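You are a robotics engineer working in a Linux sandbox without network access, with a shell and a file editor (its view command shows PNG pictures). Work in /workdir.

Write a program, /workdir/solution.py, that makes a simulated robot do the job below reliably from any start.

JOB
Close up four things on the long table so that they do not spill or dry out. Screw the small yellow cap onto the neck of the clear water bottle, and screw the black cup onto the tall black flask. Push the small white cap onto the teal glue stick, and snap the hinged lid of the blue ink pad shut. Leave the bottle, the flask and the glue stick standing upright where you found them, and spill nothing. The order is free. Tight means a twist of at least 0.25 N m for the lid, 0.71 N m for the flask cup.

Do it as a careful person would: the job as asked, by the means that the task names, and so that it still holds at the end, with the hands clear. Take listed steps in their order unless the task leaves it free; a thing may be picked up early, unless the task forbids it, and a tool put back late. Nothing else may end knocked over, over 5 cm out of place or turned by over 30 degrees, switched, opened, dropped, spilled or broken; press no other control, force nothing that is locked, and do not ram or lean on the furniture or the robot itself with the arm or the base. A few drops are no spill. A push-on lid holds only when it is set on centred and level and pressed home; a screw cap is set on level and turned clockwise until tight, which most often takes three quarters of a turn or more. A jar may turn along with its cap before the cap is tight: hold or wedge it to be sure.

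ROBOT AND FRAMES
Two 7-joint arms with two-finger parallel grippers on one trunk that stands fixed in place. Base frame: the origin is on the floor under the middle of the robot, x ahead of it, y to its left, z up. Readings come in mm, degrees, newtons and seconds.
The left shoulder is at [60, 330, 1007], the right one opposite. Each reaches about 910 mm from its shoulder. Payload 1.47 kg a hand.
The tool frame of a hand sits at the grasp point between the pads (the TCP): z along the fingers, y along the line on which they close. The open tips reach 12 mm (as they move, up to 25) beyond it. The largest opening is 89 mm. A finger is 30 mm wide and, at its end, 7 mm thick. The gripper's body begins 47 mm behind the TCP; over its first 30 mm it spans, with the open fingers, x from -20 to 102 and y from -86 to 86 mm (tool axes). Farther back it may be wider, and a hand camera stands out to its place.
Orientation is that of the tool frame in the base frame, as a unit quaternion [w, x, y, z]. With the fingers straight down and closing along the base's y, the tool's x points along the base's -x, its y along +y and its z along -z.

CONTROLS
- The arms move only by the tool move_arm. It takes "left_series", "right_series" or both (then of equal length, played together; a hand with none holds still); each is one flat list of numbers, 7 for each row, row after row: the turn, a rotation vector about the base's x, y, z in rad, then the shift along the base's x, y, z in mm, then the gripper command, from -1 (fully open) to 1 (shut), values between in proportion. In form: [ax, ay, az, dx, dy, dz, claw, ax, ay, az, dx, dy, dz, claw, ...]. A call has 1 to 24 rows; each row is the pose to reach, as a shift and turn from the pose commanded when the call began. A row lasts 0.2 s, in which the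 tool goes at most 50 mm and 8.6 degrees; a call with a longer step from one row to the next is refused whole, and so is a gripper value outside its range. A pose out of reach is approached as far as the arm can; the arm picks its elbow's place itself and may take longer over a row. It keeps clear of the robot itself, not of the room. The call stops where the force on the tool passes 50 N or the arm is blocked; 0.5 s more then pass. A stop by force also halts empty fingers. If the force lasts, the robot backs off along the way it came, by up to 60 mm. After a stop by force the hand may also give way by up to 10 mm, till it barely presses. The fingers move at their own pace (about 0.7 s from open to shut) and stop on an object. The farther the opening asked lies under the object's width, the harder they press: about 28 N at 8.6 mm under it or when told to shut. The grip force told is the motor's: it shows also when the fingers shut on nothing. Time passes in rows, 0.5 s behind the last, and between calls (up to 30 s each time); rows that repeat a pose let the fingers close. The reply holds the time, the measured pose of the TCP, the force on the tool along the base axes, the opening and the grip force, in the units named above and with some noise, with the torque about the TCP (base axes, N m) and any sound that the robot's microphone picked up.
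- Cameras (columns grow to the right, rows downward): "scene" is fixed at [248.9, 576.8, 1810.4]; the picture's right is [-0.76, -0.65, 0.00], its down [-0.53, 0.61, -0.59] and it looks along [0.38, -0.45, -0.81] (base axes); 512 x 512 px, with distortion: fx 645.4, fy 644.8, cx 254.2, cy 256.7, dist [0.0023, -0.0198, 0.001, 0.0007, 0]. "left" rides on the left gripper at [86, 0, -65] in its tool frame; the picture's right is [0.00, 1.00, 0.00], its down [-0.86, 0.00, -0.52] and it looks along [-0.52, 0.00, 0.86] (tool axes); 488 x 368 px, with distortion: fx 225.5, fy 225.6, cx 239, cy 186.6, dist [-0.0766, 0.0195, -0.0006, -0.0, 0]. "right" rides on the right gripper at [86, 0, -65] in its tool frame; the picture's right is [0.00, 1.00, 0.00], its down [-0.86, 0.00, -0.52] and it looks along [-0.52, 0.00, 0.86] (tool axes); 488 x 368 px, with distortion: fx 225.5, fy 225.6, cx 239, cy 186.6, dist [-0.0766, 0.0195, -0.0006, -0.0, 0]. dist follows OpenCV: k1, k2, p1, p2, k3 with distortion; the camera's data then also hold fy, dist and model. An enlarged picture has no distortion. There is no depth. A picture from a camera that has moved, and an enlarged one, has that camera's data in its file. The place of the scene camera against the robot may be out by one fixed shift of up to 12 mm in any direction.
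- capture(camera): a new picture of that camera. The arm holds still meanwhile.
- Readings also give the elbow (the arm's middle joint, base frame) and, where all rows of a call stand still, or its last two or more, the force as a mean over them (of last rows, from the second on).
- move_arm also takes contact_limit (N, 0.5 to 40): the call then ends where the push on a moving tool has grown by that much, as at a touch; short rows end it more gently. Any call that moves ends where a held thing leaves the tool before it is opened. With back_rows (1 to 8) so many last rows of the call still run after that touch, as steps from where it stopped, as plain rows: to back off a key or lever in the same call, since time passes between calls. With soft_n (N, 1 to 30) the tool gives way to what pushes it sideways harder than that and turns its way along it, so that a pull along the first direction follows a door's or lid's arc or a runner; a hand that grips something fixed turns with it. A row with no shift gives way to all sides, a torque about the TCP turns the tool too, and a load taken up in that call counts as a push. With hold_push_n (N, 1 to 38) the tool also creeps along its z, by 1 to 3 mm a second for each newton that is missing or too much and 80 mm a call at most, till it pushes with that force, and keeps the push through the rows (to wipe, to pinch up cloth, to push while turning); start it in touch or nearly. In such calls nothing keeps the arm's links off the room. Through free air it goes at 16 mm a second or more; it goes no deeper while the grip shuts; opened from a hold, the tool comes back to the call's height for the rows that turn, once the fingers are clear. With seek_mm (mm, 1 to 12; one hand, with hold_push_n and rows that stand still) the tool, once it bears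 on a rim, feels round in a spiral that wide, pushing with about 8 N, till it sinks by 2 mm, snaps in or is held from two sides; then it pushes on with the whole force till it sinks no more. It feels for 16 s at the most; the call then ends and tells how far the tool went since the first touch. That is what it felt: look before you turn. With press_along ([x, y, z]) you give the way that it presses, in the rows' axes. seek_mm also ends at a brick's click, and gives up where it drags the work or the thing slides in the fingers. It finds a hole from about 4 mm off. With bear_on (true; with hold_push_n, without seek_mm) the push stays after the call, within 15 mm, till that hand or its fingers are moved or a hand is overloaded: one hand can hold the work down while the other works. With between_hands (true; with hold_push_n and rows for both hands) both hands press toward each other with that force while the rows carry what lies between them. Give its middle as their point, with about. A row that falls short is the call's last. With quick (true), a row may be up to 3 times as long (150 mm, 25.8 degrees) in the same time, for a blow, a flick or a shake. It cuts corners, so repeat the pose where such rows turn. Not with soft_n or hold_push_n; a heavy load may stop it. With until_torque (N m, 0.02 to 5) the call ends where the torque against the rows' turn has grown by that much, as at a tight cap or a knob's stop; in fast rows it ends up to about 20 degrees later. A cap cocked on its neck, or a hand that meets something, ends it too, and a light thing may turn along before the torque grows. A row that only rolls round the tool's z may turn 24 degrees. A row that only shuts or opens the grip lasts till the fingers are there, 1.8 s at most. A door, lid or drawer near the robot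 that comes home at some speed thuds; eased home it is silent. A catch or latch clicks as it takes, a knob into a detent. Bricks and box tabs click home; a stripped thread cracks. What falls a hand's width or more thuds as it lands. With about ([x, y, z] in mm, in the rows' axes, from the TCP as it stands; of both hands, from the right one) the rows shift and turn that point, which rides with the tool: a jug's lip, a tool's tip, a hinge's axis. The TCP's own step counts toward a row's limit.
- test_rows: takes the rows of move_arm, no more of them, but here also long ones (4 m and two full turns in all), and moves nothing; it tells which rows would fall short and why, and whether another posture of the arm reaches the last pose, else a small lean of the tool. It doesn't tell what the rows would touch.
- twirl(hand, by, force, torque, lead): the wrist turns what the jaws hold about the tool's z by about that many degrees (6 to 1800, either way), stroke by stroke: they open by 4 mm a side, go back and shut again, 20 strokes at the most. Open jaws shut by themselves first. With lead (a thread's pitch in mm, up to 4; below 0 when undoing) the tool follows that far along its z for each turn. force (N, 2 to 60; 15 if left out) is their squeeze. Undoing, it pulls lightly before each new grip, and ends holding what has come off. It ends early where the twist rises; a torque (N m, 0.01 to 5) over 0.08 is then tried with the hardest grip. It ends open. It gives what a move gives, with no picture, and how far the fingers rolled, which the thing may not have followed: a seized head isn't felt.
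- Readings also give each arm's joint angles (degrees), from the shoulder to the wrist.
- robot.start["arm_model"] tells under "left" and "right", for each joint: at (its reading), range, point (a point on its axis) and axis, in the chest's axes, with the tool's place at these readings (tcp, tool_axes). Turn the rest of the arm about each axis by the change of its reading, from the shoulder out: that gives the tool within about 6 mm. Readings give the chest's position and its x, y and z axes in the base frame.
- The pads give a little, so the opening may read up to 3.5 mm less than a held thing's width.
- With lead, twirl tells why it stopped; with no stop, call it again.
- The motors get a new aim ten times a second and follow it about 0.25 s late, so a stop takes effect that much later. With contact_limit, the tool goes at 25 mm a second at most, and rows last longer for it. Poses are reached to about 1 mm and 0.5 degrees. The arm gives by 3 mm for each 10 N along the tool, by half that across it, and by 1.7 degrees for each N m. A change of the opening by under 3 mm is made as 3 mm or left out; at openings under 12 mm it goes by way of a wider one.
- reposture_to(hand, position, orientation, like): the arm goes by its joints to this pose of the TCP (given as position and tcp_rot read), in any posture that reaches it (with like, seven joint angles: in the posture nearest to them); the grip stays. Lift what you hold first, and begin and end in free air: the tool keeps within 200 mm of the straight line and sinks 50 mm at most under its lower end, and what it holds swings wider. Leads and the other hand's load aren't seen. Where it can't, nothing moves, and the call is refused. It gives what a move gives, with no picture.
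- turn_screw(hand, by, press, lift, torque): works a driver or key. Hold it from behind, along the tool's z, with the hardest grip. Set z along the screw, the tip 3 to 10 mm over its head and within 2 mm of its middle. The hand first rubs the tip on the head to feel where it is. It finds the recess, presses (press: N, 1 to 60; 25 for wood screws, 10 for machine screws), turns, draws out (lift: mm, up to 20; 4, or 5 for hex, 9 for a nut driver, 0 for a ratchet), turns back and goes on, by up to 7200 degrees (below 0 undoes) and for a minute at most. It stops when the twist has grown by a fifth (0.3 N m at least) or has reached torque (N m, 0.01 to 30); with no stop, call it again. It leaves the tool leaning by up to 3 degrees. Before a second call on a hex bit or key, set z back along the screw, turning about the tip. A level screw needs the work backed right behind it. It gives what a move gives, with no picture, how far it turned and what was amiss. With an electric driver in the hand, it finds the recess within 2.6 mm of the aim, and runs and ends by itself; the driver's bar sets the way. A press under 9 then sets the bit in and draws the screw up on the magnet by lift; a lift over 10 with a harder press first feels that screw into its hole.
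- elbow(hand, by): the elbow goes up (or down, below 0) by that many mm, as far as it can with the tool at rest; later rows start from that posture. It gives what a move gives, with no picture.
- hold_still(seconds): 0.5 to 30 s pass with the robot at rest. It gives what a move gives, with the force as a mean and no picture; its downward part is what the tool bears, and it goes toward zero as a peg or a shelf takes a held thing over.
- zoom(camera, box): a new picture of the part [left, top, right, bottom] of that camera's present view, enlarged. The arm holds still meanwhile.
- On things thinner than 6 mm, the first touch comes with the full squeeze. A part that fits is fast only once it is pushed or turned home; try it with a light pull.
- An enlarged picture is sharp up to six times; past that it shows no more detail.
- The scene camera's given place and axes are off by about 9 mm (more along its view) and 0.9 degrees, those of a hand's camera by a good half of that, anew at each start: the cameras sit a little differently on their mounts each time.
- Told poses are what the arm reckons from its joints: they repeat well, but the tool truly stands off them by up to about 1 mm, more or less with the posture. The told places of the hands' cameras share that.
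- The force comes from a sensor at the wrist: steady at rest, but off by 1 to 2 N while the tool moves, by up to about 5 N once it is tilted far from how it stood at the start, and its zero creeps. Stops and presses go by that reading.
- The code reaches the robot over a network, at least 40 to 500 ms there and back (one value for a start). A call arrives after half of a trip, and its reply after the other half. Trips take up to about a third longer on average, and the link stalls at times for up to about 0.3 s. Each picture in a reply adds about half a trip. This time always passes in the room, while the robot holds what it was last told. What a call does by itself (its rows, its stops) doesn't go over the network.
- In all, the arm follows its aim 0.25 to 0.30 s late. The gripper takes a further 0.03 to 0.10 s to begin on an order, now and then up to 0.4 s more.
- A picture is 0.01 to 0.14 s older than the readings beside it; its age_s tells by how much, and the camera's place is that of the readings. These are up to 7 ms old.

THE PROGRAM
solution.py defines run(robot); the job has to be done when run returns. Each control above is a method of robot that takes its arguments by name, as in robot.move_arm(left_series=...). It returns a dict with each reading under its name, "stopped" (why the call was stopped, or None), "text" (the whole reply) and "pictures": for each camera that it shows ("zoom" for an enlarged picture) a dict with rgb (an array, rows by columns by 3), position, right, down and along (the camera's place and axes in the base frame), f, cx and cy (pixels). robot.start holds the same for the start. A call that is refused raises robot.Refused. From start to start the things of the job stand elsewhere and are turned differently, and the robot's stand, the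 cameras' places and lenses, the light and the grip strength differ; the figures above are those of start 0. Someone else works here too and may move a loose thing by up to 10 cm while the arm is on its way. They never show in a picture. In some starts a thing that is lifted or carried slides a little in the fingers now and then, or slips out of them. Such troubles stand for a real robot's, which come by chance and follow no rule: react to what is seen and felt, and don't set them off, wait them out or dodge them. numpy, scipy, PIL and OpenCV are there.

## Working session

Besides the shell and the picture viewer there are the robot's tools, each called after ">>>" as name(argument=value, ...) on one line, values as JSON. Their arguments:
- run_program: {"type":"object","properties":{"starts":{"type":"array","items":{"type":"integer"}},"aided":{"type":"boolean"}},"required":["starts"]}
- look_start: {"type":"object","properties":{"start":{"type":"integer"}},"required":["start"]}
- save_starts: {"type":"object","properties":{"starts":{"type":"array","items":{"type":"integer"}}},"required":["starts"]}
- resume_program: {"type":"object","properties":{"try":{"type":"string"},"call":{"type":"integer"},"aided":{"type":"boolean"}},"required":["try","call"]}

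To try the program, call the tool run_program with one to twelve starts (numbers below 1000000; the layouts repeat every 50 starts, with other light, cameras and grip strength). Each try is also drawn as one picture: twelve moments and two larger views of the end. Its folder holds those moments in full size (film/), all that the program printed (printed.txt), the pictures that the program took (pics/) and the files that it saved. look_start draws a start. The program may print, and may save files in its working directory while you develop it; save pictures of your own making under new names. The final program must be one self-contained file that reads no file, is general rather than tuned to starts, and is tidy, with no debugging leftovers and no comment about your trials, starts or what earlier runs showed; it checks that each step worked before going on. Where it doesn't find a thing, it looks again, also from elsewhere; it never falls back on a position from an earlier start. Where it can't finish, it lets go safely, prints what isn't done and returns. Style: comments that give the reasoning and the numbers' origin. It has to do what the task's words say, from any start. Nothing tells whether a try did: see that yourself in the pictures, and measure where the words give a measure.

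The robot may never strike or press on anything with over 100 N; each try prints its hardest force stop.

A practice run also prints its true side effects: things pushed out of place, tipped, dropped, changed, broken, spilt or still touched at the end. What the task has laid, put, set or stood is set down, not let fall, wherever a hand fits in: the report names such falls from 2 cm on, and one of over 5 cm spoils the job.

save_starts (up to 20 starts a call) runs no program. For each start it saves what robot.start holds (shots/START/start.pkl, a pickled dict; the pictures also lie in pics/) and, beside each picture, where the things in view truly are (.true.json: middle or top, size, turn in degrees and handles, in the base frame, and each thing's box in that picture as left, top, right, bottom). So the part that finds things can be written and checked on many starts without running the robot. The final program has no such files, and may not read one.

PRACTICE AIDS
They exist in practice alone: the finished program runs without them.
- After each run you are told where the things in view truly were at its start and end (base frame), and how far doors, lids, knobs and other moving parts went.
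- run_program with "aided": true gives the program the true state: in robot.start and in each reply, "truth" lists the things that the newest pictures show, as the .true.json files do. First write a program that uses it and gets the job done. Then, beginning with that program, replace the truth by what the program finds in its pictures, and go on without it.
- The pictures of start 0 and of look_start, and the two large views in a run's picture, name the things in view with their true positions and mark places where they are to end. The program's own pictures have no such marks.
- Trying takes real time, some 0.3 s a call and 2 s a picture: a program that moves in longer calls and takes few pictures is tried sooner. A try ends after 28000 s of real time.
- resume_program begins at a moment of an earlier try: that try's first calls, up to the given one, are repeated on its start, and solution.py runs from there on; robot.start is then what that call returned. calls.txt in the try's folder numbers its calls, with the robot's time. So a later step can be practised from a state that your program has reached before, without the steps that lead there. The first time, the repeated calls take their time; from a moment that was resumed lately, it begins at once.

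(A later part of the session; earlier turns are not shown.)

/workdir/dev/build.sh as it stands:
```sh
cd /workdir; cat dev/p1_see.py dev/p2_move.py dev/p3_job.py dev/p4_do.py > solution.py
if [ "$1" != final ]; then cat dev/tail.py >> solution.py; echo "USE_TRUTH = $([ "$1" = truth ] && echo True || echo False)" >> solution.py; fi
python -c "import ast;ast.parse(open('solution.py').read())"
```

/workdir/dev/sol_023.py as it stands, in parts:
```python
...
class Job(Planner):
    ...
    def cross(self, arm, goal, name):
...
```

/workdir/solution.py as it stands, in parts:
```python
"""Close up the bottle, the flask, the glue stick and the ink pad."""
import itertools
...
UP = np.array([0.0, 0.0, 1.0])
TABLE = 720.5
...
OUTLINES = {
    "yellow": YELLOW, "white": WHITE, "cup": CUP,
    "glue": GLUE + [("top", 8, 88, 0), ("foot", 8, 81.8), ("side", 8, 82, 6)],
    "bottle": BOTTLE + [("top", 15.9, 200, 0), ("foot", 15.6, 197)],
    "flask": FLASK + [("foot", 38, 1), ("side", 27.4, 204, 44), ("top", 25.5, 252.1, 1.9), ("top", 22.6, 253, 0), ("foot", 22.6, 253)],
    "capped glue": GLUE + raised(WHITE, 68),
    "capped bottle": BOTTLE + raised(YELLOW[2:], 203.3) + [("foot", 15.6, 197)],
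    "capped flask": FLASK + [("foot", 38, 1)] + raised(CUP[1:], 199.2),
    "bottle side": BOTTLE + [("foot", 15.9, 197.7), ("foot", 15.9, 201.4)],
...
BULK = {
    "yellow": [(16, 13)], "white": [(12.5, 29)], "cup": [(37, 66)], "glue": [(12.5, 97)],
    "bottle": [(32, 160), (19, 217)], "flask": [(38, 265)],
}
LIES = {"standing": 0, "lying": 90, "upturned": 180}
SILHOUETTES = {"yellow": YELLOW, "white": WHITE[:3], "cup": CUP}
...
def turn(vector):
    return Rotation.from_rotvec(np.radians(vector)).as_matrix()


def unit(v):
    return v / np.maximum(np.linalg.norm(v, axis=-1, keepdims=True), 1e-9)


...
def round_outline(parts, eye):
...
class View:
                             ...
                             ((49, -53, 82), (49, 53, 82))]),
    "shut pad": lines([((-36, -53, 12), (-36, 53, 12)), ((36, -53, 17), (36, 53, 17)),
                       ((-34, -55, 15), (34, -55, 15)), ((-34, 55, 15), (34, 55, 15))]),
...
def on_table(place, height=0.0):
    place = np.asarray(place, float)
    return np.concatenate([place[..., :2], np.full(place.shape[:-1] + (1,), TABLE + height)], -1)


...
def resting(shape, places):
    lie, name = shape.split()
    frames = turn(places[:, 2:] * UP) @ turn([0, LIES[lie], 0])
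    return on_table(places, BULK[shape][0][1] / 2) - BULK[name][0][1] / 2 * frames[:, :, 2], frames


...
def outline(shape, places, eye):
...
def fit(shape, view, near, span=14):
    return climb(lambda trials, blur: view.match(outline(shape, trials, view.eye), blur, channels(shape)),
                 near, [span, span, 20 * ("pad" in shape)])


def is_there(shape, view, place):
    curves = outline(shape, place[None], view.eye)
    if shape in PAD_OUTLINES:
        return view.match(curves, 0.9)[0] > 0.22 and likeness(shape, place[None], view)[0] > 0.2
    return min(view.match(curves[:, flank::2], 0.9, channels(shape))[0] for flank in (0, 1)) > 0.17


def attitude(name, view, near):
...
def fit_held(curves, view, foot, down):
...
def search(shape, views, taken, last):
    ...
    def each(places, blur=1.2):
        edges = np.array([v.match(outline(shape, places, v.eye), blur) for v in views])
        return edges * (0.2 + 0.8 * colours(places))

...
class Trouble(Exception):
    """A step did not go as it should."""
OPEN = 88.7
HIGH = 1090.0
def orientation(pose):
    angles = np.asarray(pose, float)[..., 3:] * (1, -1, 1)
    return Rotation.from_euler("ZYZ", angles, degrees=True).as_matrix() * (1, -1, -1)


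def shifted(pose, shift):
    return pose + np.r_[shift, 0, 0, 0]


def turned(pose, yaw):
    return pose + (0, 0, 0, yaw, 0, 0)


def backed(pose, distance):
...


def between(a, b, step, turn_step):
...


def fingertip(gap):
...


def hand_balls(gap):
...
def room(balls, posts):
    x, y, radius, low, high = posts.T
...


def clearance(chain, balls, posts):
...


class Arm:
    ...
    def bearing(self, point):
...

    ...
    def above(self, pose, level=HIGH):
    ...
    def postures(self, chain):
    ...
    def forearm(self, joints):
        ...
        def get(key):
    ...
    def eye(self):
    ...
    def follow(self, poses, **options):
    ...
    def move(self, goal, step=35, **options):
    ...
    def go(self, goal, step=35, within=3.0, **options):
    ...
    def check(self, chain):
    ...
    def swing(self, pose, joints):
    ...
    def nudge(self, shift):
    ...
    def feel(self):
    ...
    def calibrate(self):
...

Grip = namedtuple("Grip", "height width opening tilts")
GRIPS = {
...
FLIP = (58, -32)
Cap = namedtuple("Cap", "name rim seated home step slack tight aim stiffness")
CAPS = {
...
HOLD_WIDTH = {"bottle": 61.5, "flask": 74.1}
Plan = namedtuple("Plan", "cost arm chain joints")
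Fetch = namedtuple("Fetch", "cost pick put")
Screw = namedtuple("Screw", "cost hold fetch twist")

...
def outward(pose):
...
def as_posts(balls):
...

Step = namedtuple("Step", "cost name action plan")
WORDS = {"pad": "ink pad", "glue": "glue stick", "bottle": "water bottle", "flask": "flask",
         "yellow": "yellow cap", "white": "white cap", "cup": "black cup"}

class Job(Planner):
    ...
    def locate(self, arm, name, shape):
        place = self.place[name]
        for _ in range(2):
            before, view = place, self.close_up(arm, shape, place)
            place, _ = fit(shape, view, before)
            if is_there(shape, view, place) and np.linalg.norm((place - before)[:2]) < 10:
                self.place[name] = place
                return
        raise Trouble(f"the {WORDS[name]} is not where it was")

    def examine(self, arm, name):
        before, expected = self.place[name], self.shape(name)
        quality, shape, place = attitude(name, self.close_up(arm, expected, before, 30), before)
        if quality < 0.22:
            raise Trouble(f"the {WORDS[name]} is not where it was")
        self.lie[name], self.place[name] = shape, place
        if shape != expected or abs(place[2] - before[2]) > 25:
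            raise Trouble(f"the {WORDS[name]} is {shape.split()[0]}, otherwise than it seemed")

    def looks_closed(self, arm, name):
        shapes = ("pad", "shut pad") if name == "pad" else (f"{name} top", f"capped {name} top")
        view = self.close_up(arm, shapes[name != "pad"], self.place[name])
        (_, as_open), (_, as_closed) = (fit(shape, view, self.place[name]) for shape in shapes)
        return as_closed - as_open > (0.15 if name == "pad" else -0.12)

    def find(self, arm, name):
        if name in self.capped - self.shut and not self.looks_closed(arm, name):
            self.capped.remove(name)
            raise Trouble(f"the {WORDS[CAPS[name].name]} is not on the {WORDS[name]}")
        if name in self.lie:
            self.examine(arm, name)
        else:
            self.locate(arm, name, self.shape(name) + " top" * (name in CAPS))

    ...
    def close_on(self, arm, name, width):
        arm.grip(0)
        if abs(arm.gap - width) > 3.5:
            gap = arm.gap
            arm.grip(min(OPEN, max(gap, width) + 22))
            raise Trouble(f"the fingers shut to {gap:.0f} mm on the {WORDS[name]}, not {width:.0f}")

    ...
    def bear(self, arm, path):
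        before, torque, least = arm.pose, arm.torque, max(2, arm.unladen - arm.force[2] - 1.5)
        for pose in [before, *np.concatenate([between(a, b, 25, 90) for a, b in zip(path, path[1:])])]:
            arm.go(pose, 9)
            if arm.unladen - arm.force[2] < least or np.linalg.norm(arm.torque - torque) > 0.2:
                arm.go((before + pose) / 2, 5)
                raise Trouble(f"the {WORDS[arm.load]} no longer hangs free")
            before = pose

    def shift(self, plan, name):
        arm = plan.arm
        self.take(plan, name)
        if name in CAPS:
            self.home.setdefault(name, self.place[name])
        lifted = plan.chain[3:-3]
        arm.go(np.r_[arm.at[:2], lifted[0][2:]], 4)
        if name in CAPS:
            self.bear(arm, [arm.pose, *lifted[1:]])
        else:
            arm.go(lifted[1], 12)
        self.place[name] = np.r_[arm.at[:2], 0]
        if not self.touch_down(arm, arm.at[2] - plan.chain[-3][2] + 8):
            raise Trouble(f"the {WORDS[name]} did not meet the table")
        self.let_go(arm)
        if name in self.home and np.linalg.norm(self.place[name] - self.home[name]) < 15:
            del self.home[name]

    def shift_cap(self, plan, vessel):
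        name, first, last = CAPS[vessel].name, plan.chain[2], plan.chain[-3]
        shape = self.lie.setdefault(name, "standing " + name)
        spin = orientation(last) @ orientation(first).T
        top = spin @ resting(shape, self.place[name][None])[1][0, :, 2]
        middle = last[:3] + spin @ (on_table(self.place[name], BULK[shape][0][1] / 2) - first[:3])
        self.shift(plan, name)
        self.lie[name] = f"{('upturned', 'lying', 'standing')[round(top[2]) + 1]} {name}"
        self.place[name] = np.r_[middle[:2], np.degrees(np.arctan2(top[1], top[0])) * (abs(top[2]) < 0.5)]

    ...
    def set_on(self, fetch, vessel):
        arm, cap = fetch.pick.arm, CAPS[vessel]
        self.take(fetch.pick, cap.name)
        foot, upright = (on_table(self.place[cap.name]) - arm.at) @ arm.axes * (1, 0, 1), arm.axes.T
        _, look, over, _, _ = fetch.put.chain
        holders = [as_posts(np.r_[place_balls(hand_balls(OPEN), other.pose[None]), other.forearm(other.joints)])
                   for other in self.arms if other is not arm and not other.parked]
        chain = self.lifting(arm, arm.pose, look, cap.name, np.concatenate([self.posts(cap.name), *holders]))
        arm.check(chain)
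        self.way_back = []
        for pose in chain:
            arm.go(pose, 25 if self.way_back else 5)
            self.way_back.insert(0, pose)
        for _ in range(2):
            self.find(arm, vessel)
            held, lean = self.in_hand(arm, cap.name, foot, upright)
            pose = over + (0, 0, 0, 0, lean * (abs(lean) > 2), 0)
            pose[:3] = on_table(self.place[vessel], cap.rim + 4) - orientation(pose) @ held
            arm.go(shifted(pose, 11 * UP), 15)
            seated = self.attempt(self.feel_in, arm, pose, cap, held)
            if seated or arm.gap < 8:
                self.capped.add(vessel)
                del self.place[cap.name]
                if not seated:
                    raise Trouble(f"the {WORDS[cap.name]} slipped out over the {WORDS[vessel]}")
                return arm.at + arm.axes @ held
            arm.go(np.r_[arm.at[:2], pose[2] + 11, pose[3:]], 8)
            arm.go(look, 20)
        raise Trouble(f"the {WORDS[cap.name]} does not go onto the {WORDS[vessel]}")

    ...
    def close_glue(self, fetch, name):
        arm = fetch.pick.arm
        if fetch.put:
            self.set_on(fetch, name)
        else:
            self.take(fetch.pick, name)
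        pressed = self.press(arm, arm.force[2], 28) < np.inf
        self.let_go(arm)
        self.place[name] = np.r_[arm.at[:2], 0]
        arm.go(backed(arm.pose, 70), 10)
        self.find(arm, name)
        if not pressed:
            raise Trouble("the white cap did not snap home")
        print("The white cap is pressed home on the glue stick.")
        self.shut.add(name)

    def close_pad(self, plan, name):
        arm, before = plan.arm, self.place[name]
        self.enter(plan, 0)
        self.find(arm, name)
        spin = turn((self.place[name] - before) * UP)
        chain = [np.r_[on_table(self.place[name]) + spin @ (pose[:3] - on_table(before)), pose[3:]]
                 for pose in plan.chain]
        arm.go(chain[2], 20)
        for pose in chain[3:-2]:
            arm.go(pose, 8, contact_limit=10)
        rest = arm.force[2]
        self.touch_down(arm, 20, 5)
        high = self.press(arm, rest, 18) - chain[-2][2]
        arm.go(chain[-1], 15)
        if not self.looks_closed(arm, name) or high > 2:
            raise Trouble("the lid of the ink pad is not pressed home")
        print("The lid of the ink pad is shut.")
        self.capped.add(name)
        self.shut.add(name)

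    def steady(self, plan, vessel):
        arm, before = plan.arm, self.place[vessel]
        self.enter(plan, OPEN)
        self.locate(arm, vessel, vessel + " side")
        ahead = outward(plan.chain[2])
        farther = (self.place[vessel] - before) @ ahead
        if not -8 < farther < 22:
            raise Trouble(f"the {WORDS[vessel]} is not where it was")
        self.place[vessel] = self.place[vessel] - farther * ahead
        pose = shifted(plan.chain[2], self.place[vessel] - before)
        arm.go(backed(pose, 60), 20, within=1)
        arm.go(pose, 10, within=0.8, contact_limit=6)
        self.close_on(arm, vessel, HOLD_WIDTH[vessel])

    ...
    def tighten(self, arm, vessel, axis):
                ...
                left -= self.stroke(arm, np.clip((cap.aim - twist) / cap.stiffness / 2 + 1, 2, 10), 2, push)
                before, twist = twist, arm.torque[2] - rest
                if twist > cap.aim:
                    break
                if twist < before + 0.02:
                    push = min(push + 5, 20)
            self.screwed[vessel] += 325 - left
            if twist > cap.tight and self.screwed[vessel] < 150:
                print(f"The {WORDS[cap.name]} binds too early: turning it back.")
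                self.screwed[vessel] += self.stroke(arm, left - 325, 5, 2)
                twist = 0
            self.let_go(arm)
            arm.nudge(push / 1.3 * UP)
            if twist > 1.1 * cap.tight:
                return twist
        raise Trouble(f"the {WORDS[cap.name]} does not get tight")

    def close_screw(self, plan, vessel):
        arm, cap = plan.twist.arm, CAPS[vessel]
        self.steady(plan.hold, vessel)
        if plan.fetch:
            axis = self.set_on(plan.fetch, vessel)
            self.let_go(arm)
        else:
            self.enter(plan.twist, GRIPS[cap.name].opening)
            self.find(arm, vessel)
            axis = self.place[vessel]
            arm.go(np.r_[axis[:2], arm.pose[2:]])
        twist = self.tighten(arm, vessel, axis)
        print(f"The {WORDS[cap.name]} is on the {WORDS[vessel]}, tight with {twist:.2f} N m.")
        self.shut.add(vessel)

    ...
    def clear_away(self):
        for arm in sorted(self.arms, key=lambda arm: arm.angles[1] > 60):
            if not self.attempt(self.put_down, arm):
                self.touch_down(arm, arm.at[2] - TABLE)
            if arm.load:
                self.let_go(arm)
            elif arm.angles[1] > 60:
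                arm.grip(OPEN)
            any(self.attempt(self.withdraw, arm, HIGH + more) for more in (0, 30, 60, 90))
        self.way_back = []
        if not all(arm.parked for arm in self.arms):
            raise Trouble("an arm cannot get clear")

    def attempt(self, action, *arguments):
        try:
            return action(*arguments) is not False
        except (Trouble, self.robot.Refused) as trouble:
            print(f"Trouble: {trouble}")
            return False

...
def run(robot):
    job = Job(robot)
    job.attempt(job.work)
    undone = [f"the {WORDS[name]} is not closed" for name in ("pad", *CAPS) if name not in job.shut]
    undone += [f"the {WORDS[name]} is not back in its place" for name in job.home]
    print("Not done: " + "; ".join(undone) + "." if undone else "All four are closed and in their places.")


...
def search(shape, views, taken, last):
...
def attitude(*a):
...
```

```bash
cd /workdir; cat > dev/p3_job.py <<'E'


# ---------------------------------------------------------------------------------------------------------- planning

# How each thing is held: the TCP's height over its foot, its width there, the opening to come in with, and the tilts
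# to choose from. A tilt gives reach, since it draws the wrist toward the shoulder. Vessels are carried by the top,
# where they hang upright, and with a tilt that keeps the gripper's body off their mouths.
Grip = namedtuple("Grip", "height width opening tilts")
GRIPS = {
    "yellow": Grip(26.8, 31.5, 55, (0, 18)),
    "white": Grip(33, 24.5, 48, (0, 20, 32, 45)),
    "cup": Grip(55, 72.5, OPEN, (0, 18, 32)),
    "bottle": Grip(210, 28, 56, (20, 32, 45)),
    "capped bottle": Grip(215, 31.5, 58, (20, 32, 45)),
    "flask": Grip(230, 55.5, 82, (20, 32, 45)),
    "capped flask": Grip(242, 72.5, OPEN, (20, 32, 45)),
    "capped glue": Grip(102, 24.5, 48, (0, 20, 32, 45)),
}
FLIP = (58, -32)  # Two tilts a quarter turn apart, at which gripper body and camera still clear the table.

# Each vessel's cap. Heights of the cap's foot: when it meets the rim, when it is set on, and when it is home. Then the
# step by which to feel for the mouth (about its play), and how far above "set on" it still counts as in. For screw
# caps, the twist that the job asks for, the twist to aim at (a safe margin over that), and its growth per degree.
Cap = namedtuple("Cap", "name rim seated home step slack tight aim stiffness")
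CAPS = {
    "bottle": Cap("yellow", 213, 206, 203.3, 1.3, 3.0, 0.25, 0.38, 0.015),
    "flask": Cap("cup", 255, 203, 199.2, 1.8, 5.5, 0.71, 0.92, 0.05),
    "glue": Cap("white", 88, 69, 68, 1.0, 6.0, None, None, None),
}

# Friction with the table can't bear these twists, so the other hand steadies the vessel: from the side, half way up,
# and rolled over, so that its camera hangs below, out of the turning hand's way.
HOLD_HEIGHT, HOLD_TILT = 120, 75
HOLD_WIDTH = {"bottle": 61.5, "flask": 74.1}

# Costs only rank plans. Their unit is about 2 degrees of tilt, or a third of a mm of missing clearance.
Plan = namedtuple("Plan", "cost arm chain joints")  # One arm's chain of poses, from high above on.
Fetch = namedtuple("Fetch", "cost pick put")
Screw = namedtuple("Screw", "cost hold fetch twist")


def grip_of(shape):
    """The grip for a shape. A lying cap is taken just over its axis."""
    grip = GRIPS.get(shape) or GRIPS[shape.split()[1]]
    return grip._replace(height=BULK[shape][0][1] / 2 + 8) if "lying" in shape else grip


def grip_height(shape, tilt):
    """The TCP's height for a grip, raised as needed to keep the 32 mm wide tips 2 mm off the table."""
    grip, tilt = grip_of(shape), np.radians(abs(tilt))
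    return max(grip.height, fingertip(grip.width) * np.cos(tilt) + 16 * np.sin(tilt) + 2)


def cap_grip(shape, place, yaw, tilt):
    """A grip on a fallen cap. Steeply tilted fingers are set back a little, so that the cap is between their tips."""
    pose, sine = np.r_[on_table(place, grip_height(shape, tilt)), yaw, tilt, 0], np.sin(np.radians(tilt))
    return shifted(pose, -14 * sine * abs(sine) * outward(pose))


def handling(arm, first, carried, last):
    """The chain for taking a thing at one pose and leaving it at another. From 70 back, the camera sees it well."""
    start, end = backed(first, 70), backed(last, 70)
    return [arm.above(start), start, first, *carried, last, end, arm.above(end)]


def cheapest(plans):
    return min(filter(None, plans), key=lambda plan: plan.cost, default=None)


def spread(spots, costs, count, apart):
    """The cheapest spots that are some way apart, best first."""
    for _ in range(count):
        if len(spots):
            best = spots[costs.argmin()]
            rest = np.linalg.norm(spots - best, axis=1) >= apart
            spots, costs = spots[rest], costs[rest]
            yield best


class Planner:
    """What is known about the table, and ways to work on it. Planning moves nothing; None means there is no way."""

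    def __init__(self, arms):
        self.arms = arms
        self.place, self.found = {}, {}  # Where each thing is now, and where it was first seen.
        self.home = {}  # Where a vessel that was moved has to go back to.
        self.capped, self.shut = set(), set()  # Things that have their cap on, and those checked to be closed.
        self.lie = {}  # The shape of each cap that may have fallen.
        self.failed = []  # First poses of plans that went wrong.

    def shape(self, name):
        """What a thing should look like now."""
        if name == "pad":
            return "shut pad" if name in self.capped else name
        return "capped " + name if name in self.capped else self.lie.get(name, name)

    def tipped(self, name):
        return self.shape(name).split()[0] in ("lying", "upturned")

    def posts(self, *skip, **moved):
        """The things as obstacles, with some left out or supposed elsewhere. The robot's foot keeps the list filled."""
        posts = [(0, 0, 1, 0, 1)]
        for name, place in {**self.place, **moved}.items():
            if name in skip:
                continue
            if name == "pad":
                parts = [(x, y, 22, 19) for x in (-18, 18) for y in (-38, -13, 13, 38)]
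                if name not in self.capped:
                    parts += [(47, y, 13, 85) for y in np.linspace(-46, 46, 7)]
            else:
                parts = [(0, 0, radius, height) for radius, height in BULK[self.lie.get(name, name)]]
            spin = turn(place[2] * UP)[:2, :2]
            posts += [(*(place[:2] + spin @ (x, y)), radius, TABLE, TABLE + height) for x, y, radius, height in parts]
        return np.array(posts, float)

    def inside(self, points, margin):
        """Whether points are over the table for sure: between places where things stood, give or take a margin."""
        standing = [place for name, place in self.place.items() if name not in self.lie]
        corners = np.array([*self.found.values(), *self.home.values(), *standing])[:, :2]
        sides = ConvexHull(corners, qhull_options="QJ").equations
        return (points @ sides[:, :2].T + sides[:, 2]).max(-1) < margin

    def free_spots(self, name):
        """Places where a thing could be set down with 25 mm around it, and the room at each."""
        spots = np.mgrid[200:900:20.0, -500:600:20.0].reshape(2, -1).T
        spots = spots[self.inside(spots, 10)]
        posts = self.posts(name)
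        gaps = (np.linalg.norm(spots[:, None] - posts[:, :2], axis=-1) - posts[:, 2]).min(1) - BULK[name][0][0]
        return np.c_[spots, np.zeros(len(spots))][gaps > 25], gaps[gaps > 25]

    def choose(self, options, balls, posts, need=5):
        """The best of some (cost, arm, chain) that is in reach and clear of the posts.

        Under 30 mm of room costs extra, as do a nearly straight arm and a way in that has failed. The joint angles and
        the forearm take longer to work out, so they are checked only for the best dozen.
        """
        ranked = []
        for cost, arm, chain in options:
            stretch = max(arm.stretch(pose) for pose in chain)
            space = clearance(np.array(chain), balls, posts) if stretch < 638 else -np.inf
            if space > need:
                cost += 3 * max(0, 30 - space) + max(0, arm.stretch(chain[len(chain) // 2]) - 590)
                cost += 60 * sum(np.abs(pose - chain[0]).max() < 8 for pose in self.failed)
                ranked.append(Plan(cost, arm, chain, None))
        for plan in sorted(ranked, key=lambda plan: plan.cost)[:12]:
            joints = plan.arm.postures(plan.chain)
            if joints and room(np.concatenate([plan.arm.forearm(q) for q in joints]), posts) > 15:
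                return plan._replace(joints=joints)
        return None

    @staticmethod
    def stances(arm, point, tilts, swerves=(0, 20, 40, 60, 80, 100), roll=0):
        """(cost, pose) at a point: best with the fingers down and the yaw straight away from the shoulder."""
        for tilt, swerve in itertools.product(tilts, {s * a for a in swerves for s in (1, -1)}):
            yield 0.5 * tilt + 0.2 * abs(swerve), np.r_[point, arm.bearing(point) + swerve, tilt, roll]

    # Caps.

    def pick(self, arm, name, tilt, posts):
        shape = self.shape(name)
        point = on_table(self.place[name], grip_height(shape, tilt))
        options = [(cost, arm, [arm.above(backed(pose, 70)), backed(pose, 70), pose])
                   for cost, pose in self.stances(arm, point, [tilt])]
        return self.choose(options, hand_balls(grip_of(shape).opening), posts)

    def put(self, arm, vessel, place, tilt, posts):
        """Setting a cap on. The hand stops 62 mm short first, from where its camera sees the mouth past the cap."""
        cap, options = CAPS[vessel], []
        for cost, seat in self.stances(arm, on_table(place, cap.home + grip_height(cap.name, tilt)), [tilt]):
            over = shifted(seat, (cap.rim - cap.home + 15) * UP)
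            look = shifted(over, 20 * UP - 62 * outward(over))
            options.append((cost, arm, [arm.above(look), look, over, seat, backed(seat, 70)]))
        return self.choose(options, hand_balls(GRIPS[cap.name].opening), posts)

    def fetch(self, arms, vessel, place, posts):
        """Picking a cap up and setting it on, both with the same tilt, so that it stays level."""
        cap, plans = CAPS[vessel].name, []
        for arm, tilt in itertools.product(arms, GRIPS[cap].tilts):
            if plans and tilt > min(plan.cost for plan in plans):
                continue
            put = self.put(arm, vessel, place, tilt, np.r_[self.posts(cap, vessel), posts])
            pick = put and self.pick(arm, cap, tilt, np.r_[self.posts(cap, **{vessel: place}), posts])
            if pick:
                plans.append(Fetch(pick.cost + put.cost, pick, put))
        return cheapest(plans)

    def lifting(self, arm, start, goal, name, posts):
        """The chain for carrying a cap. It stays low as far as there is room: a cap that falls far rolls far."""
        middle = (on_table(self.place[name], BULK[name][0][1] / 2) - start[:3]) @ orientation(start)
        balls = np.r_[hand_balls(GRIPS[name].width), [[*middle, BULK["lying " + name][0][0]]]]
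        options = []
        for lift, share in itertools.product((15, 45), np.arange(0, 0.9, 0.08)):
            low = shifted(start, lift * UP)
            rise = np.r_[(low + share * (goal - low))[:2], low[2], goal[3:] if share else low[3:]]
            if share and not self.inside(rise[None, :2], 25):
                continue
            for level in (goal[2], goal[2] + 60, HIGH):
                chain = [low, rise, arm.above(rise, level), arm.above(goal, level), goal]
                options.append((0.5 * np.linalg.norm((goal - rise)[:2]) + lift + 0.5 * (level - goal[2]), arm, chain))
        need = min(17, *(clearance(pose[None], balls, posts) for pose in (start, goal))) - 2
        plan = self.choose(options, balls, posts, need)
        back = backed(start, 70)  # Failing that, out the way the hand came in, and over everything.
        return plan.chain if plan else [shifted(start, 15 * UP), back, arm.above(back), arm.above(goal), goal]

    def push_on(self):
        """Capping the glue stick or, if the cap is on already, taking hold of it to press again."""
        if "glue" in self.capped:
            pick = cheapest(self.pick(arm, "glue", tilt, self.posts("glue"))
                            for arm in self.arms for tilt in GRIPS["capped glue"].tilts)
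            return pick and Fetch(pick.cost, pick, None)
        return self.fetch(self.arms, "glue", self.place["glue"], np.zeros((0, 5)))

    def screw_on(self, vessel, place):
        """Closing a vessel at this place. The hand nearer to the cap turns it, fingers down; the other one holds."""
        cap = CAPS[vessel]
        top, holder = sorted(self.arms, key=lambda arm: np.linalg.norm(arm.shoulder[:2] - self.found[cap.name][:2]))
        seat = np.r_[on_table(place, cap.home + GRIPS[cap.name].height), top.bearing(place), 0, 0]
        if top.stretch(backed(seat, 70)) > 630:
            return None
        options = []
        for cost, pose in self.stances(holder, on_table(place, HOLD_HEIGHT), [HOLD_TILT], (0, 15, 30, 45), 180):
            pose = shifted(pose, -3 * outward(pose))  # The pads' middle is a little past the TCP.
            options.append((cost, holder, [holder.above(backed(pose, 110), HIGH + 30), backed(pose, 110), pose]))
        hold = self.choose(options, hand_balls(OPEN), self.posts(vessel), need=8)
        if not hold:
            return None
        held_by = holder.as_posts(hold.chain[-1], hold.joints[-1])
        chain = [top.above(backed(seat, 70)), backed(seat, 70), seat, turned(seat, 150), seat, turned(seat, -150)]
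        twist = self.choose([(0, top, chain)], hand_balls(OPEN), np.r_[self.posts(cap.name, vessel), held_by])
        if not twist or vessel in self.capped:
            return twist and Screw(hold.cost + twist.cost, hold, None, twist)
        fetch = self.fetch([top], vessel, place, held_by)
        return fetch and Screw(hold.cost + fetch.cost + twist.cost, hold, fetch, twist)

    # Moving vessels.

    def low_path(self, name, goal, lift):
        """A short way over the table, with up to two bends, past whatever is too tall to pass over at this lift."""
        start, radius, count = self.place[name][:2], BULK[name][0][0], 1500
        posts = self.posts(name)
        posts = posts[(posts[:, 4] > TABLE + lift - 12) | (posts[:, 3] == 0)]
        random = np.random.default_rng(0)
        bends = np.array([start, goal[:2]]) + random.normal(size=(count, 2, 2)) * random.uniform(0, 150, (count, 1, 1))
        bends[0] = np.linspace(start, goal[:2], 4)[1:3]  # The first one is straight.
        paths = np.concatenate([np.tile(start, (count, 1, 1)), bends, np.tile(goal[:2], (count, 1, 1))], 1)
        steps = np.diff(paths, axis=1)
        points = (paths[:, :-1, None] + steps[:, :, None] * np.linspace(0, 1, 16)[:, None]).reshape(count, -1, 2)
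        gaps = np.linalg.norm(points[:, :, None] - posts[:, :2], axis=-1) - posts[:, 2] - radius
        # Keep 14 mm from each post, or what there is at either end; up to 35 mm are worth a detour.
        spare = (gaps - np.minimum(np.minimum(gaps[0, 0], gaps[0, -1]) - 1, 14)).min((1, 2))
        costs = np.linalg.norm(steps, axis=-1).sum(1) + 6 * np.maximum(0, 35 - gaps.min(2)).mean(1)
        costs[(spare < 0) | ~self.inside(points, 25).all(1)] = np.inf
        if np.isinf(costs.min()):
            return None
        return paths[costs.argmin()] if costs.argmin() else paths[0, ::3]

    def carry(self, name, goal):
        """Carrying a vessel, unturned and as low as possible: 15 mm up, else over the small things, else over all."""
        shape = self.shape(name)
        grip = GRIPS[shape]
        for lift in (15, 45, 105):
            path = self.low_path(name, goal, lift)
            if path is None:
                continue
            options = []
            for arm in self.arms:
                farthest = path[np.linalg.norm(path - arm.shoulder[:2], axis=1).argmax()]
                for cost, pose in self.stances(arm, on_table(farthest), grip.tilts, (0, 20, 40, 60)):
                    way = [np.r_[on_table(point, grip_height(shape, pose[4])), pose[3:]] for point in path]
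                    chain = handling(arm, way[0], [shifted(p, lift * UP) for p in way], way[-1])
                    options.append((cost + 2 * (lift - 15), arm, chain))
            plan = self.choose(options, hand_balls(grip.opening), self.posts(name))
            if plan:
                return plan
        return None

    def bring_near(self, vessel):
        """Carrying a vessel to where it can be closed. Both hands work best some 600 mm from the farther shoulder."""
        spots, gaps = self.free_spots(vessel)
        reach = np.max([np.linalg.norm(spots[:, :2] - arm.shoulder[:2], axis=1) for arm in self.arms], 0)
        costs = 0.3 * np.linalg.norm(spots - self.place[vessel], axis=1) + np.abs(reach - 600) - np.minimum(gaps, 80)
        plans = []
        for spot in spread(spots, costs, 40, 30):
            work = self.screw_on(vessel, spot)
            plan = work and self.carry(vessel, spot)
            if plan:
                plans.append(plan._replace(cost=plan.cost + work.cost))
            if len(plans) == 3:
                break
        return cheapest(plans)

    # Fallen caps.

    def cap_grips(self, name, place, tilts, aligned):
        """(cost, arm, pose) for taking a cap; aligned ones have the yaw along the axis of a lying cap."""
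        for arm, tilt in itertools.product(self.arms, tilts):
            swerves = (place[2] + np.array([0, 180]) - arm.bearing(place) + 180) % 360 - 180
            for swerve in swerves[np.abs(swerves) < 125] if aligned else np.arange(-100, 101, 20):
                pose = cap_grip(self.shape(name), place, arm.bearing(place) + swerve, tilt)
                yield 0.2 * abs(swerve) + 0.3 * abs(tilt), arm, pose

    def quarter_turn(self, name, place, aligned):
        """Tipping a cap by a quarter turn on the spot: from upturned to lying, or from lying to standing."""
        options, shape = [], self.shape(name)
        result = name if "lying" in shape else "lying " + name
        for cost, arm, first in self.cap_grips(name, place, FLIP, aligned):
            rising = first[4] < 0  # Then the far end goes up; otherwise the near one, which is the better view.
            if aligned and rising != (np.cos(np.radians(first[3] - place[2])) > 0):
                continue
            held = (on_table(place, BULK[shape][0][1] / 2) - first[:3]) @ orientation(first)
            last = np.r_[on_table(place, BULK[result][0][1] / 2), first[3], sum(FLIP) - first[4], 0]
            last = shifted(last, -orientation(last) @ held)
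            level = np.linalg.norm(held) + BULK["lying " + name][0][0] + 8
            carried = [np.r_[on_table(pose, level), pose[3:]] for pose in (first, last)]
            options.append((cost + 30 * rising, arm, handling(arm, first, carried, last)))
        return self.choose(options, hand_balls(GRIPS[name].opening), self.posts(name), need=10)

    def move_cap(self, name, goal):
        """Carrying a cap as it rests; a lying one ends with its axis along the goal's turn."""
        shape, place = self.shape(name), self.place[name]
        options, lying = [], "lying" in shape
        for cost, arm, first in self.cap_grips(name, place, (0, 20, 40, FLIP[0]), lying):
            ahead = arm.bearing(goal)
            yaw = ahead + (goal[2] - ahead + 90) % 180 - 90 if lying else first[3] + ahead - arm.bearing(place)
            last = cap_grip(shape, goal, yaw, first[4])
            for lift in (15, 45, 115):
                chain = handling(arm, first, [shifted(pose, lift * UP) for pose in (first, last)], last)
                options.append((cost + lift, arm, chain))
        balls = np.r_[hand_balls(GRIPS[name].opening), [[0, 0, 14, BULK["lying " + name][0][0]]]]
        return self.choose(options, balls, self.posts(name))

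    def recover(self, name):
        """Righting a tipped cap, or first moving it to where there is room for that, or bringing a stray one back."""
        place, found, tipped = self.place[name], self.found[name], self.tipped(name)
        if tipped and self.inside(place[None, :2], 20):
            plan = self.quarter_turn(name, place, "lying" in self.shape(name))
            if plan:
                return plan
        spots, gaps = self.free_spots(name)
        far = np.linalg.norm((spots - found)[:, :2], axis=1)
        better = tipped | (far < np.linalg.norm((place - found)[:2]) - 40)
        for spot in spread(spots[better], (0.3 * far - np.minimum(gaps, 100))[better], 15, 60):
            site = tipped and self.quarter_turn(name, spot, False)
            plan = (site or not tipped) and self.move_cap(name, np.r_[spot[:2], site.chain[2][3] if site else 0])
            if plan:
                return plan
        return None

    # The ink pad.

    def sweep(self, arm, aside, angles):
        """The chain by which shut fingers reach behind the lid, draw it forward until it falls, and press its front.

        The corners (behind the pad's middle, over the table) follow the lid's arc about its hinge. They are for the
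        fingertips' nearest, lowest edge, and start farther back for tilted fingers, which reach over the lid.
        """
        place = self.place["pad"]
        back = turn(place[2] * UP)[:, 0]
        pose = np.r_[on_table(place) + aside * np.cross(UP, back), angles]
        axes = orientation(pose)
        half, drop = np.abs(np.array([back, UP]) @ axes[:, :2]) @ (16, 7)
        corners = [(65 + 22 * np.tan(np.radians(pose[4])), 60), (42, 66), (21, 64), (5, 57), (-8, 46), (-30, 36)]
        way = [shifted(pose, (x + half) * back + (z + drop) * UP - fingertip(0) * axes[:, 2]) for x, z in corners]
        look, press = backed(way[0], 100), shifted(way[-1], -18 * UP - (half - 7) * back)  # The shut lid is 18 high.
        return [arm.above(look), look, backed(way[0], 45), *way, shifted(press, 12 * UP), press, backed(press, 100)]

    def snap(self):
        """Shutting the pad: best in its middle, but anywhere along the lid if something stands close."""
        options = [(cost + 0.5 * abs(aside) + 0.1 * abs(roll), arm, self.sweep(arm, aside, pose[3:]))
                   for arm, aside, roll in itertools.product(self.arms, (0, -22, 22, -42, 42), (0, 90, -90))
                   for cost, pose in self.stances(arm, on_table(self.place["pad"]), (0, 18, 32), (0, 30), roll)]
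        return self.choose(options, hand_balls(0), self.posts("pad"))
E
cat > dev/p4_do.py <<'E'


# ------------------------------------------------------------------------------------------------------------- doing

Step = namedtuple("Step", "cost name action plan")
WORDS = {"pad": "ink pad", "glue": "glue stick", "bottle": "water bottle", "flask": "flask",
         "yellow": "yellow cap", "white": "white cap", "cup": "black cup"}
# Survey scores from which a find is sure: about half of what each thing scores in plain view.
SURE = {"pad": 0.2, "bottle": 0.12, "flask": 0.15, "glue": 0.2, "yellow": 0.25, "white": 0.25, "cup": 0.18}
PATIENCE = 14  # Setbacks after which a thing is given up. One dropped cap can cost three.


class Job(Planner):
    """Carries the plans out."""

    def __init__(self, robot):
        super().__init__([Arm(robot, hand) for hand in ("left", "right")])
        self.robot = robot
        self.setbacks = dict.fromkeys(WORDS, 0)
        self.screwed = dict.fromkeys(HOLD_WIDTH, 0)  # Degrees by which each screw cap has been turned.
        self.tried, self.way_back = [], []  # First poses of all plans; the way back for a cap that is being carried.

    def attempt(self, action, *arguments):
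        """Do something and tell whether it worked."""
        try:
            return action(*arguments) is not False
        except (Trouble, self.robot.Refused) as trouble:
            print(f"Trouble: {trouble}")
            return False

    # Looking.

    def park(self, arm):
        """Go to where the arm is out of the other one's way, and its camera overlooks the table."""
        ahead = np.mean([place[0] for place in self.found.values()] or 600)
        pose = np.array([np.clip(ahead - 200, 340, 460), 390 * arm.side, 1230, -15 * arm.side, 38, 0.0])
        if not arm.parked:
            arm.swing(pose, arm.postures([pose])[0])
            arm.parked = True

    def glances(self):
        """Pairs of views: from the parked hands and then, for as long as more are wanted, from other places."""
        yield [arm.view() for arm in self.arms]
        for x, y, z in ((400, 110, 1230), (540, 330, 1180)):
            views = []
            for arm in self.arms:
                parked = arm.pose
                arm.go(np.array([x, y * arm.side, z, 0, 35, 0]))
                views.append(arm.view())
                arm.go(parked)
            yield views

    def survey(self, views):
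        """Find everything anew. What is missing, faint or not where it was is looked at from more places."""
        last, lay = self.place, dict(self.lie)
        loose = [cap.name for vessel, cap in CAPS.items() if vessel not in self.capped]
        for more in self.glances():
            views = views + more
            self.place, sure = {}, True
            for name in ["pad", *CAPS, *loose]:
                taken = [(place, BULK[name][0][0] + (25 if other == "pad" else BULK[other][0][0] - 8))
                         for other, place in self.place.items()]
                shapes = {self.shape(name)} | ({"standing " + name, "lying " + name} if name in self.lie else set())
                finds = [(*search(shape, views, taken, last.get(name)), shape) for shape in sorted(shapes)]
                place, quality, shape = max(finds, key=lambda found: found[1])
                # Within a survey's error, what a close look or the hand itself has told is the better knowledge.
                same = name in last and np.linalg.norm(place[:2] - last[name][:2]) < (14 if name in self.lie else 8)
                if quality > 0.6 * SURE[name]:
                    self.place[name] = last[name] if same else place
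                    if name in self.lie:
                        self.lie[name] = lay[name] if same else shape
                sure &= name in self.place and (same or quality > SURE[name] and len(views) >= 4)
            if sure:
                break
        self.found = {**self.place, **self.found}

    @staticmethod
    def close_up(arm, shape, place, span=14):
        """An enlarged view of a shape and of what lies within the span around it."""
        around = place + [(a * span, b * span, 0) for a in (1, -1) for b in (1, -1)]
        return arm.view(outline(shape, around, arm.eye))

    def locate(self, arm, name, shape):
        """Measure a thing's place to about half a mm. If it is near the picture's edge, look once more."""
        place = self.place[name]
        for _ in range(2):
            before, view = place, self.close_up(arm, shape, place)
            place, _ = fit(shape, view, before)
            if is_there(shape, view, place) and np.linalg.norm((place - before)[:2]) < 10:
                self.place[name] = place
                return
        raise Trouble(f"the {WORDS[name]} is not where it was")

    def examine(self, arm, name):
        """Measure the place of a cap that may have fallen, and make sure that it rests as the plan supposes."""
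        before, expected = self.place[name], self.shape(name)
        quality, shape, place = attitude(name, self.close_up(arm, expected, before, 30), before)
        if quality < 0.22:  # The black cup, the faintest, scores twice that.
            raise Trouble(f"the {WORDS[name]} is not where it was")
        self.lie[name], self.place[name] = shape, place
        if shape != expected or abs(place[2] - before[2]) > 25:
            raise Trouble(f"the {WORDS[name]} is {shape.split()[0]}, otherwise than it seemed")

    def looks_closed(self, arm, name):
        """Compare a thing with its open and its closed outline.

        A shut lid has to win clearly. A capped vessel shares many edges with the open one, so it must only not lose.
        """
        shapes = ("pad", "shut pad") if name == "pad" else (f"{name} top", f"capped {name} top")
        view = self.close_up(arm, shapes[name != "pad"], self.place[name])
        (_, as_open), (_, as_closed) = (fit(shape, view, self.place[name]) for shape in shapes)
        return as_closed - as_open > (0.15 if name == "pad" else -0.12)

    def find(self, arm, name):
        """The last look from above before a thing is touched. It also notices if someone has moved it."""
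        if name in self.capped - self.shut and not self.looks_closed(arm, name):
            self.capped.remove(name)
            raise Trouble(f"the {WORDS[CAPS[name].name]} is not on the {WORDS[name]}")
        if name in self.lie:
            self.examine(arm, name)
        else:
            self.locate(arm, name, self.shape(name) + " top" * (name in CAPS))

    @staticmethod
    def in_hand(arm, name, foot, upright):
        """Look at the held cap. Its foot and the base's axes are given in the tool frame, as they were at the grip."""
        curves = round_outline(OUTLINES[name], ((arm.mount[0] - foot) @ upright)[None]) @ upright.T
        expected = arm.at + (foot + curves) @ arm.axes.T
        view = arm.view(np.array([expected + d for d in np.r_[8 * np.eye(3), -8 * np.eye(3), [-22 * UP]]]))
        return fit_held(curves, view, foot, -upright[:, 2])

    # Taking, carrying and leaving.

    def enter(self, plan, opening):
        """Bring the hand to a plan's second pose, from which it looks."""
        arm = plan.arm
        self.tried.append(plan.chain[0])
        arm.parked = False
        arm.swing(plan.chain[0], plan.joints[0])
        arm.grip(opening)
        arm.check(plan.chain[1:])
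        arm.go(plan.chain[1])

    def withdraw(self, arm, level):
        """Back off along the fingers, rise and park. A hand that lies sideways is longer and hangs lower."""
        if arm.parked:
            return
        if arm.at[2] < HIGH - 10:
            arm.move(backed(arm.pose, 110 if arm.sideways else 70), 20)
        arm.go(arm.above(arm.pose, level + 30 * arm.sideways), within=10)
        arm.grip(OPEN)
        self.park(arm)

    @staticmethod
    def close_on(arm, name, width):
        """Shut the fingers and check the width between them, to within what the pads give."""
        arm.grip(0)
        if abs(arm.gap - width) > 3.5:
            gap = arm.gap
            arm.grip(min(OPEN, max(gap, width) + 22))
            raise Trouble(f"the fingers shut to {gap:.0f} mm on the {WORDS[name]}, not {width:.0f}")

    def take(self, plan, name):
        """Grip a thing where a close look finds it. The last 45 mm are slow and end at any touch."""
        arm, grip, before = plan.arm, grip_of(self.shape(name)), self.place[name]
        self.enter(plan, grip.opening)
        self.find(arm, name)
        moved = self.place[name] - before
        pose = turned(shifted(plan.chain[2], moved * (1, 1, 0)), moved[2])
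        arm.go(backed(pose, 45), 20, within=1)
        arm.go(pose, 10, within=0.8, contact_limit=8)
        arm.unladen = arm.force[2]
        self.close_on(arm, name, grip.width)
        arm.load = name

    @staticmethod
    def touch_down(arm, depth, limit=3):
        """Sink slowly until something is felt, and tell if it was. 3 N is just over a moving wrist's error."""
        return arm.move(shifted(arm.pose, -depth * UP), 2.5, contact_limit=limit)

    def let_go(self, arm):
        arm.grip(grip_of(self.shape(arm.load)).opening)
        arm.load = None

    @staticmethod
    def bear(arm, path):
        """Carry a vessel in legs of 25 mm, and feel after each that it still hangs free.

        One that has slid down in the fingers drags its foot and tips. Then the wrist bears less of its weight (4 N and
        more) and feels a torque of about 0.5 N m. Going back half a leg leaves it within 3 degrees of upright.
        """
        before, torque, least = arm.pose, arm.torque, max(2, arm.unladen - arm.force[2] - 1.5)
        for pose in [before, *np.concatenate([between(a, b, 25, 90) for a, b in zip(path, path[1:])])]:
            arm.go(pose, 9)
            if arm.unladen - arm.force[2] < least or np.linalg.norm(arm.torque - torque) > 0.2:
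                arm.go((before + pose) / 2, 5)
                raise Trouble(f"the {WORDS[arm.load]} no longer hangs free")
            before = pose

    def shift(self, plan, name):
        """Take a thing, carry it along the plan and set it down by feel."""
        arm, lifted = plan.arm, plan.chain[3:-3]
        self.take(plan, name)
        if name in CAPS:
            self.home.setdefault(name, self.place[name])
        arm.go(np.r_[arm.at[:2], lifted[0][2:]], 4)
        if name in CAPS:
            self.bear(arm, [arm.pose, *lifted[1:]])
        else:
            arm.go(lifted[1], 12)
        self.place[name] = np.r_[arm.at[:2], 0]
        if not self.touch_down(arm, arm.at[2] - plan.chain[-3][2] + 8):
            raise Trouble(f"the {WORDS[name]} did not meet the table")
        self.let_go(arm)

    def shift_cap(self, plan, vessel):
        """Move or tip a vessel's cap, and note how that leaves it."""
        name, first, last = CAPS[vessel].name, plan.chain[2], plan.chain[-3]
        shape = self.lie.setdefault(name, "standing " + name)
        spin = orientation(last) @ orientation(first).T
        top = spin @ resting(shape, self.place[name][None])[1][0, :, 2]
        middle = last[:3] + spin @ (on_table(self.place[name], BULK[shape][0][1] / 2) - first[:3])
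        self.shift(plan, name)
        self.lie[name] = f"{('upturned', 'lying', 'standing')[round(top[2]) + 1]} {name}"
        self.place[name] = np.r_[middle[:2], np.degrees(np.arctan2(top[1], top[0])) * (abs(top[2]) < 0.5)]

    def put_down(self, arm):
        """Bring what the hand still holds onto the table; a cap goes back the way it came."""
        if arm.load and arm.gap > 8:
            if self.way_back and arm.load in self.place:
                arm.go(np.r_[arm.at[:2], max(arm.at[2], self.way_back[0][2]), arm.angles], 8)
                for pose in self.way_back:
                    arm.go(pose, 20)
            self.touch_down(arm, 125)  # More than the highest lift.

    def clear_away(self):
        """Leave everything standing and park both hands, the steadying one last, however a step has ended."""
        for arm in sorted(self.arms, key=lambda arm: arm.sideways):
            if not self.attempt(self.put_down, arm):
                self.touch_down(arm, arm.at[2] - TABLE)
            if arm.load:
                self.let_go(arm)
            elif arm.sideways:
                arm.grip(OPEN)
            for more in (0, 30, 60, 90):
                if self.attempt(self.withdraw, arm, HIGH + more):
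                    break
        self.way_back = []
        if not all(arm.parked for arm in self.arms):
            raise Trouble("an arm cannot get clear")

    # Closing.

    def feel_in(self, arm, pose, cap, foot):
        """Lower a cap from 4 mm over the rim, and tell whether it went in.

        If it stops high, it has caught on one side. The torque about its foot, between a press of some 6 N and none,
        tells on which, and the next go is a step toward that side.
        """
        depth = cap.rim + 4 - cap.seated
        arm.go(shifted(pose, 11 * UP), 15)
        for _ in range(4):
            arm.go(pose, 5, within=0.5)
            if not self.touch_down(arm, depth + 8) or arm.gap < 8:
                return False
            if pose[2] - arm.at[2] > depth - cap.slack:
                return True
            arm.nudge(-4.5 * UP)
            pressed = arm.feel()
            arm.nudge(7 * UP)
            force, torque = pressed - arm.feel()
            caught = np.cross(UP, 1000 * torque - np.cross(arm.axes @ foot, force))
            arm.go(np.r_[arm.at[:2], pose[2:]], 5)
            pose = shifted(pose, cap.step * unit(caught))
        return False

    def set_on(self, fetch, vessel):
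        """Fetch a cap and set it on its vessel, level and centred. Gives the place of its foot.

        Mouth and cap are measured by the same camera from the same pose, so most of its errors cancel.
        """
        arm, cap = fetch.pick.arm, CAPS[vessel]
        self.take(fetch.pick, cap.name)
        foot, upright = (on_table(self.place[cap.name]) - arm.at) @ arm.axes * (1, 0, 1), arm.axes.T
        _, look, over, _, _ = fetch.put.chain
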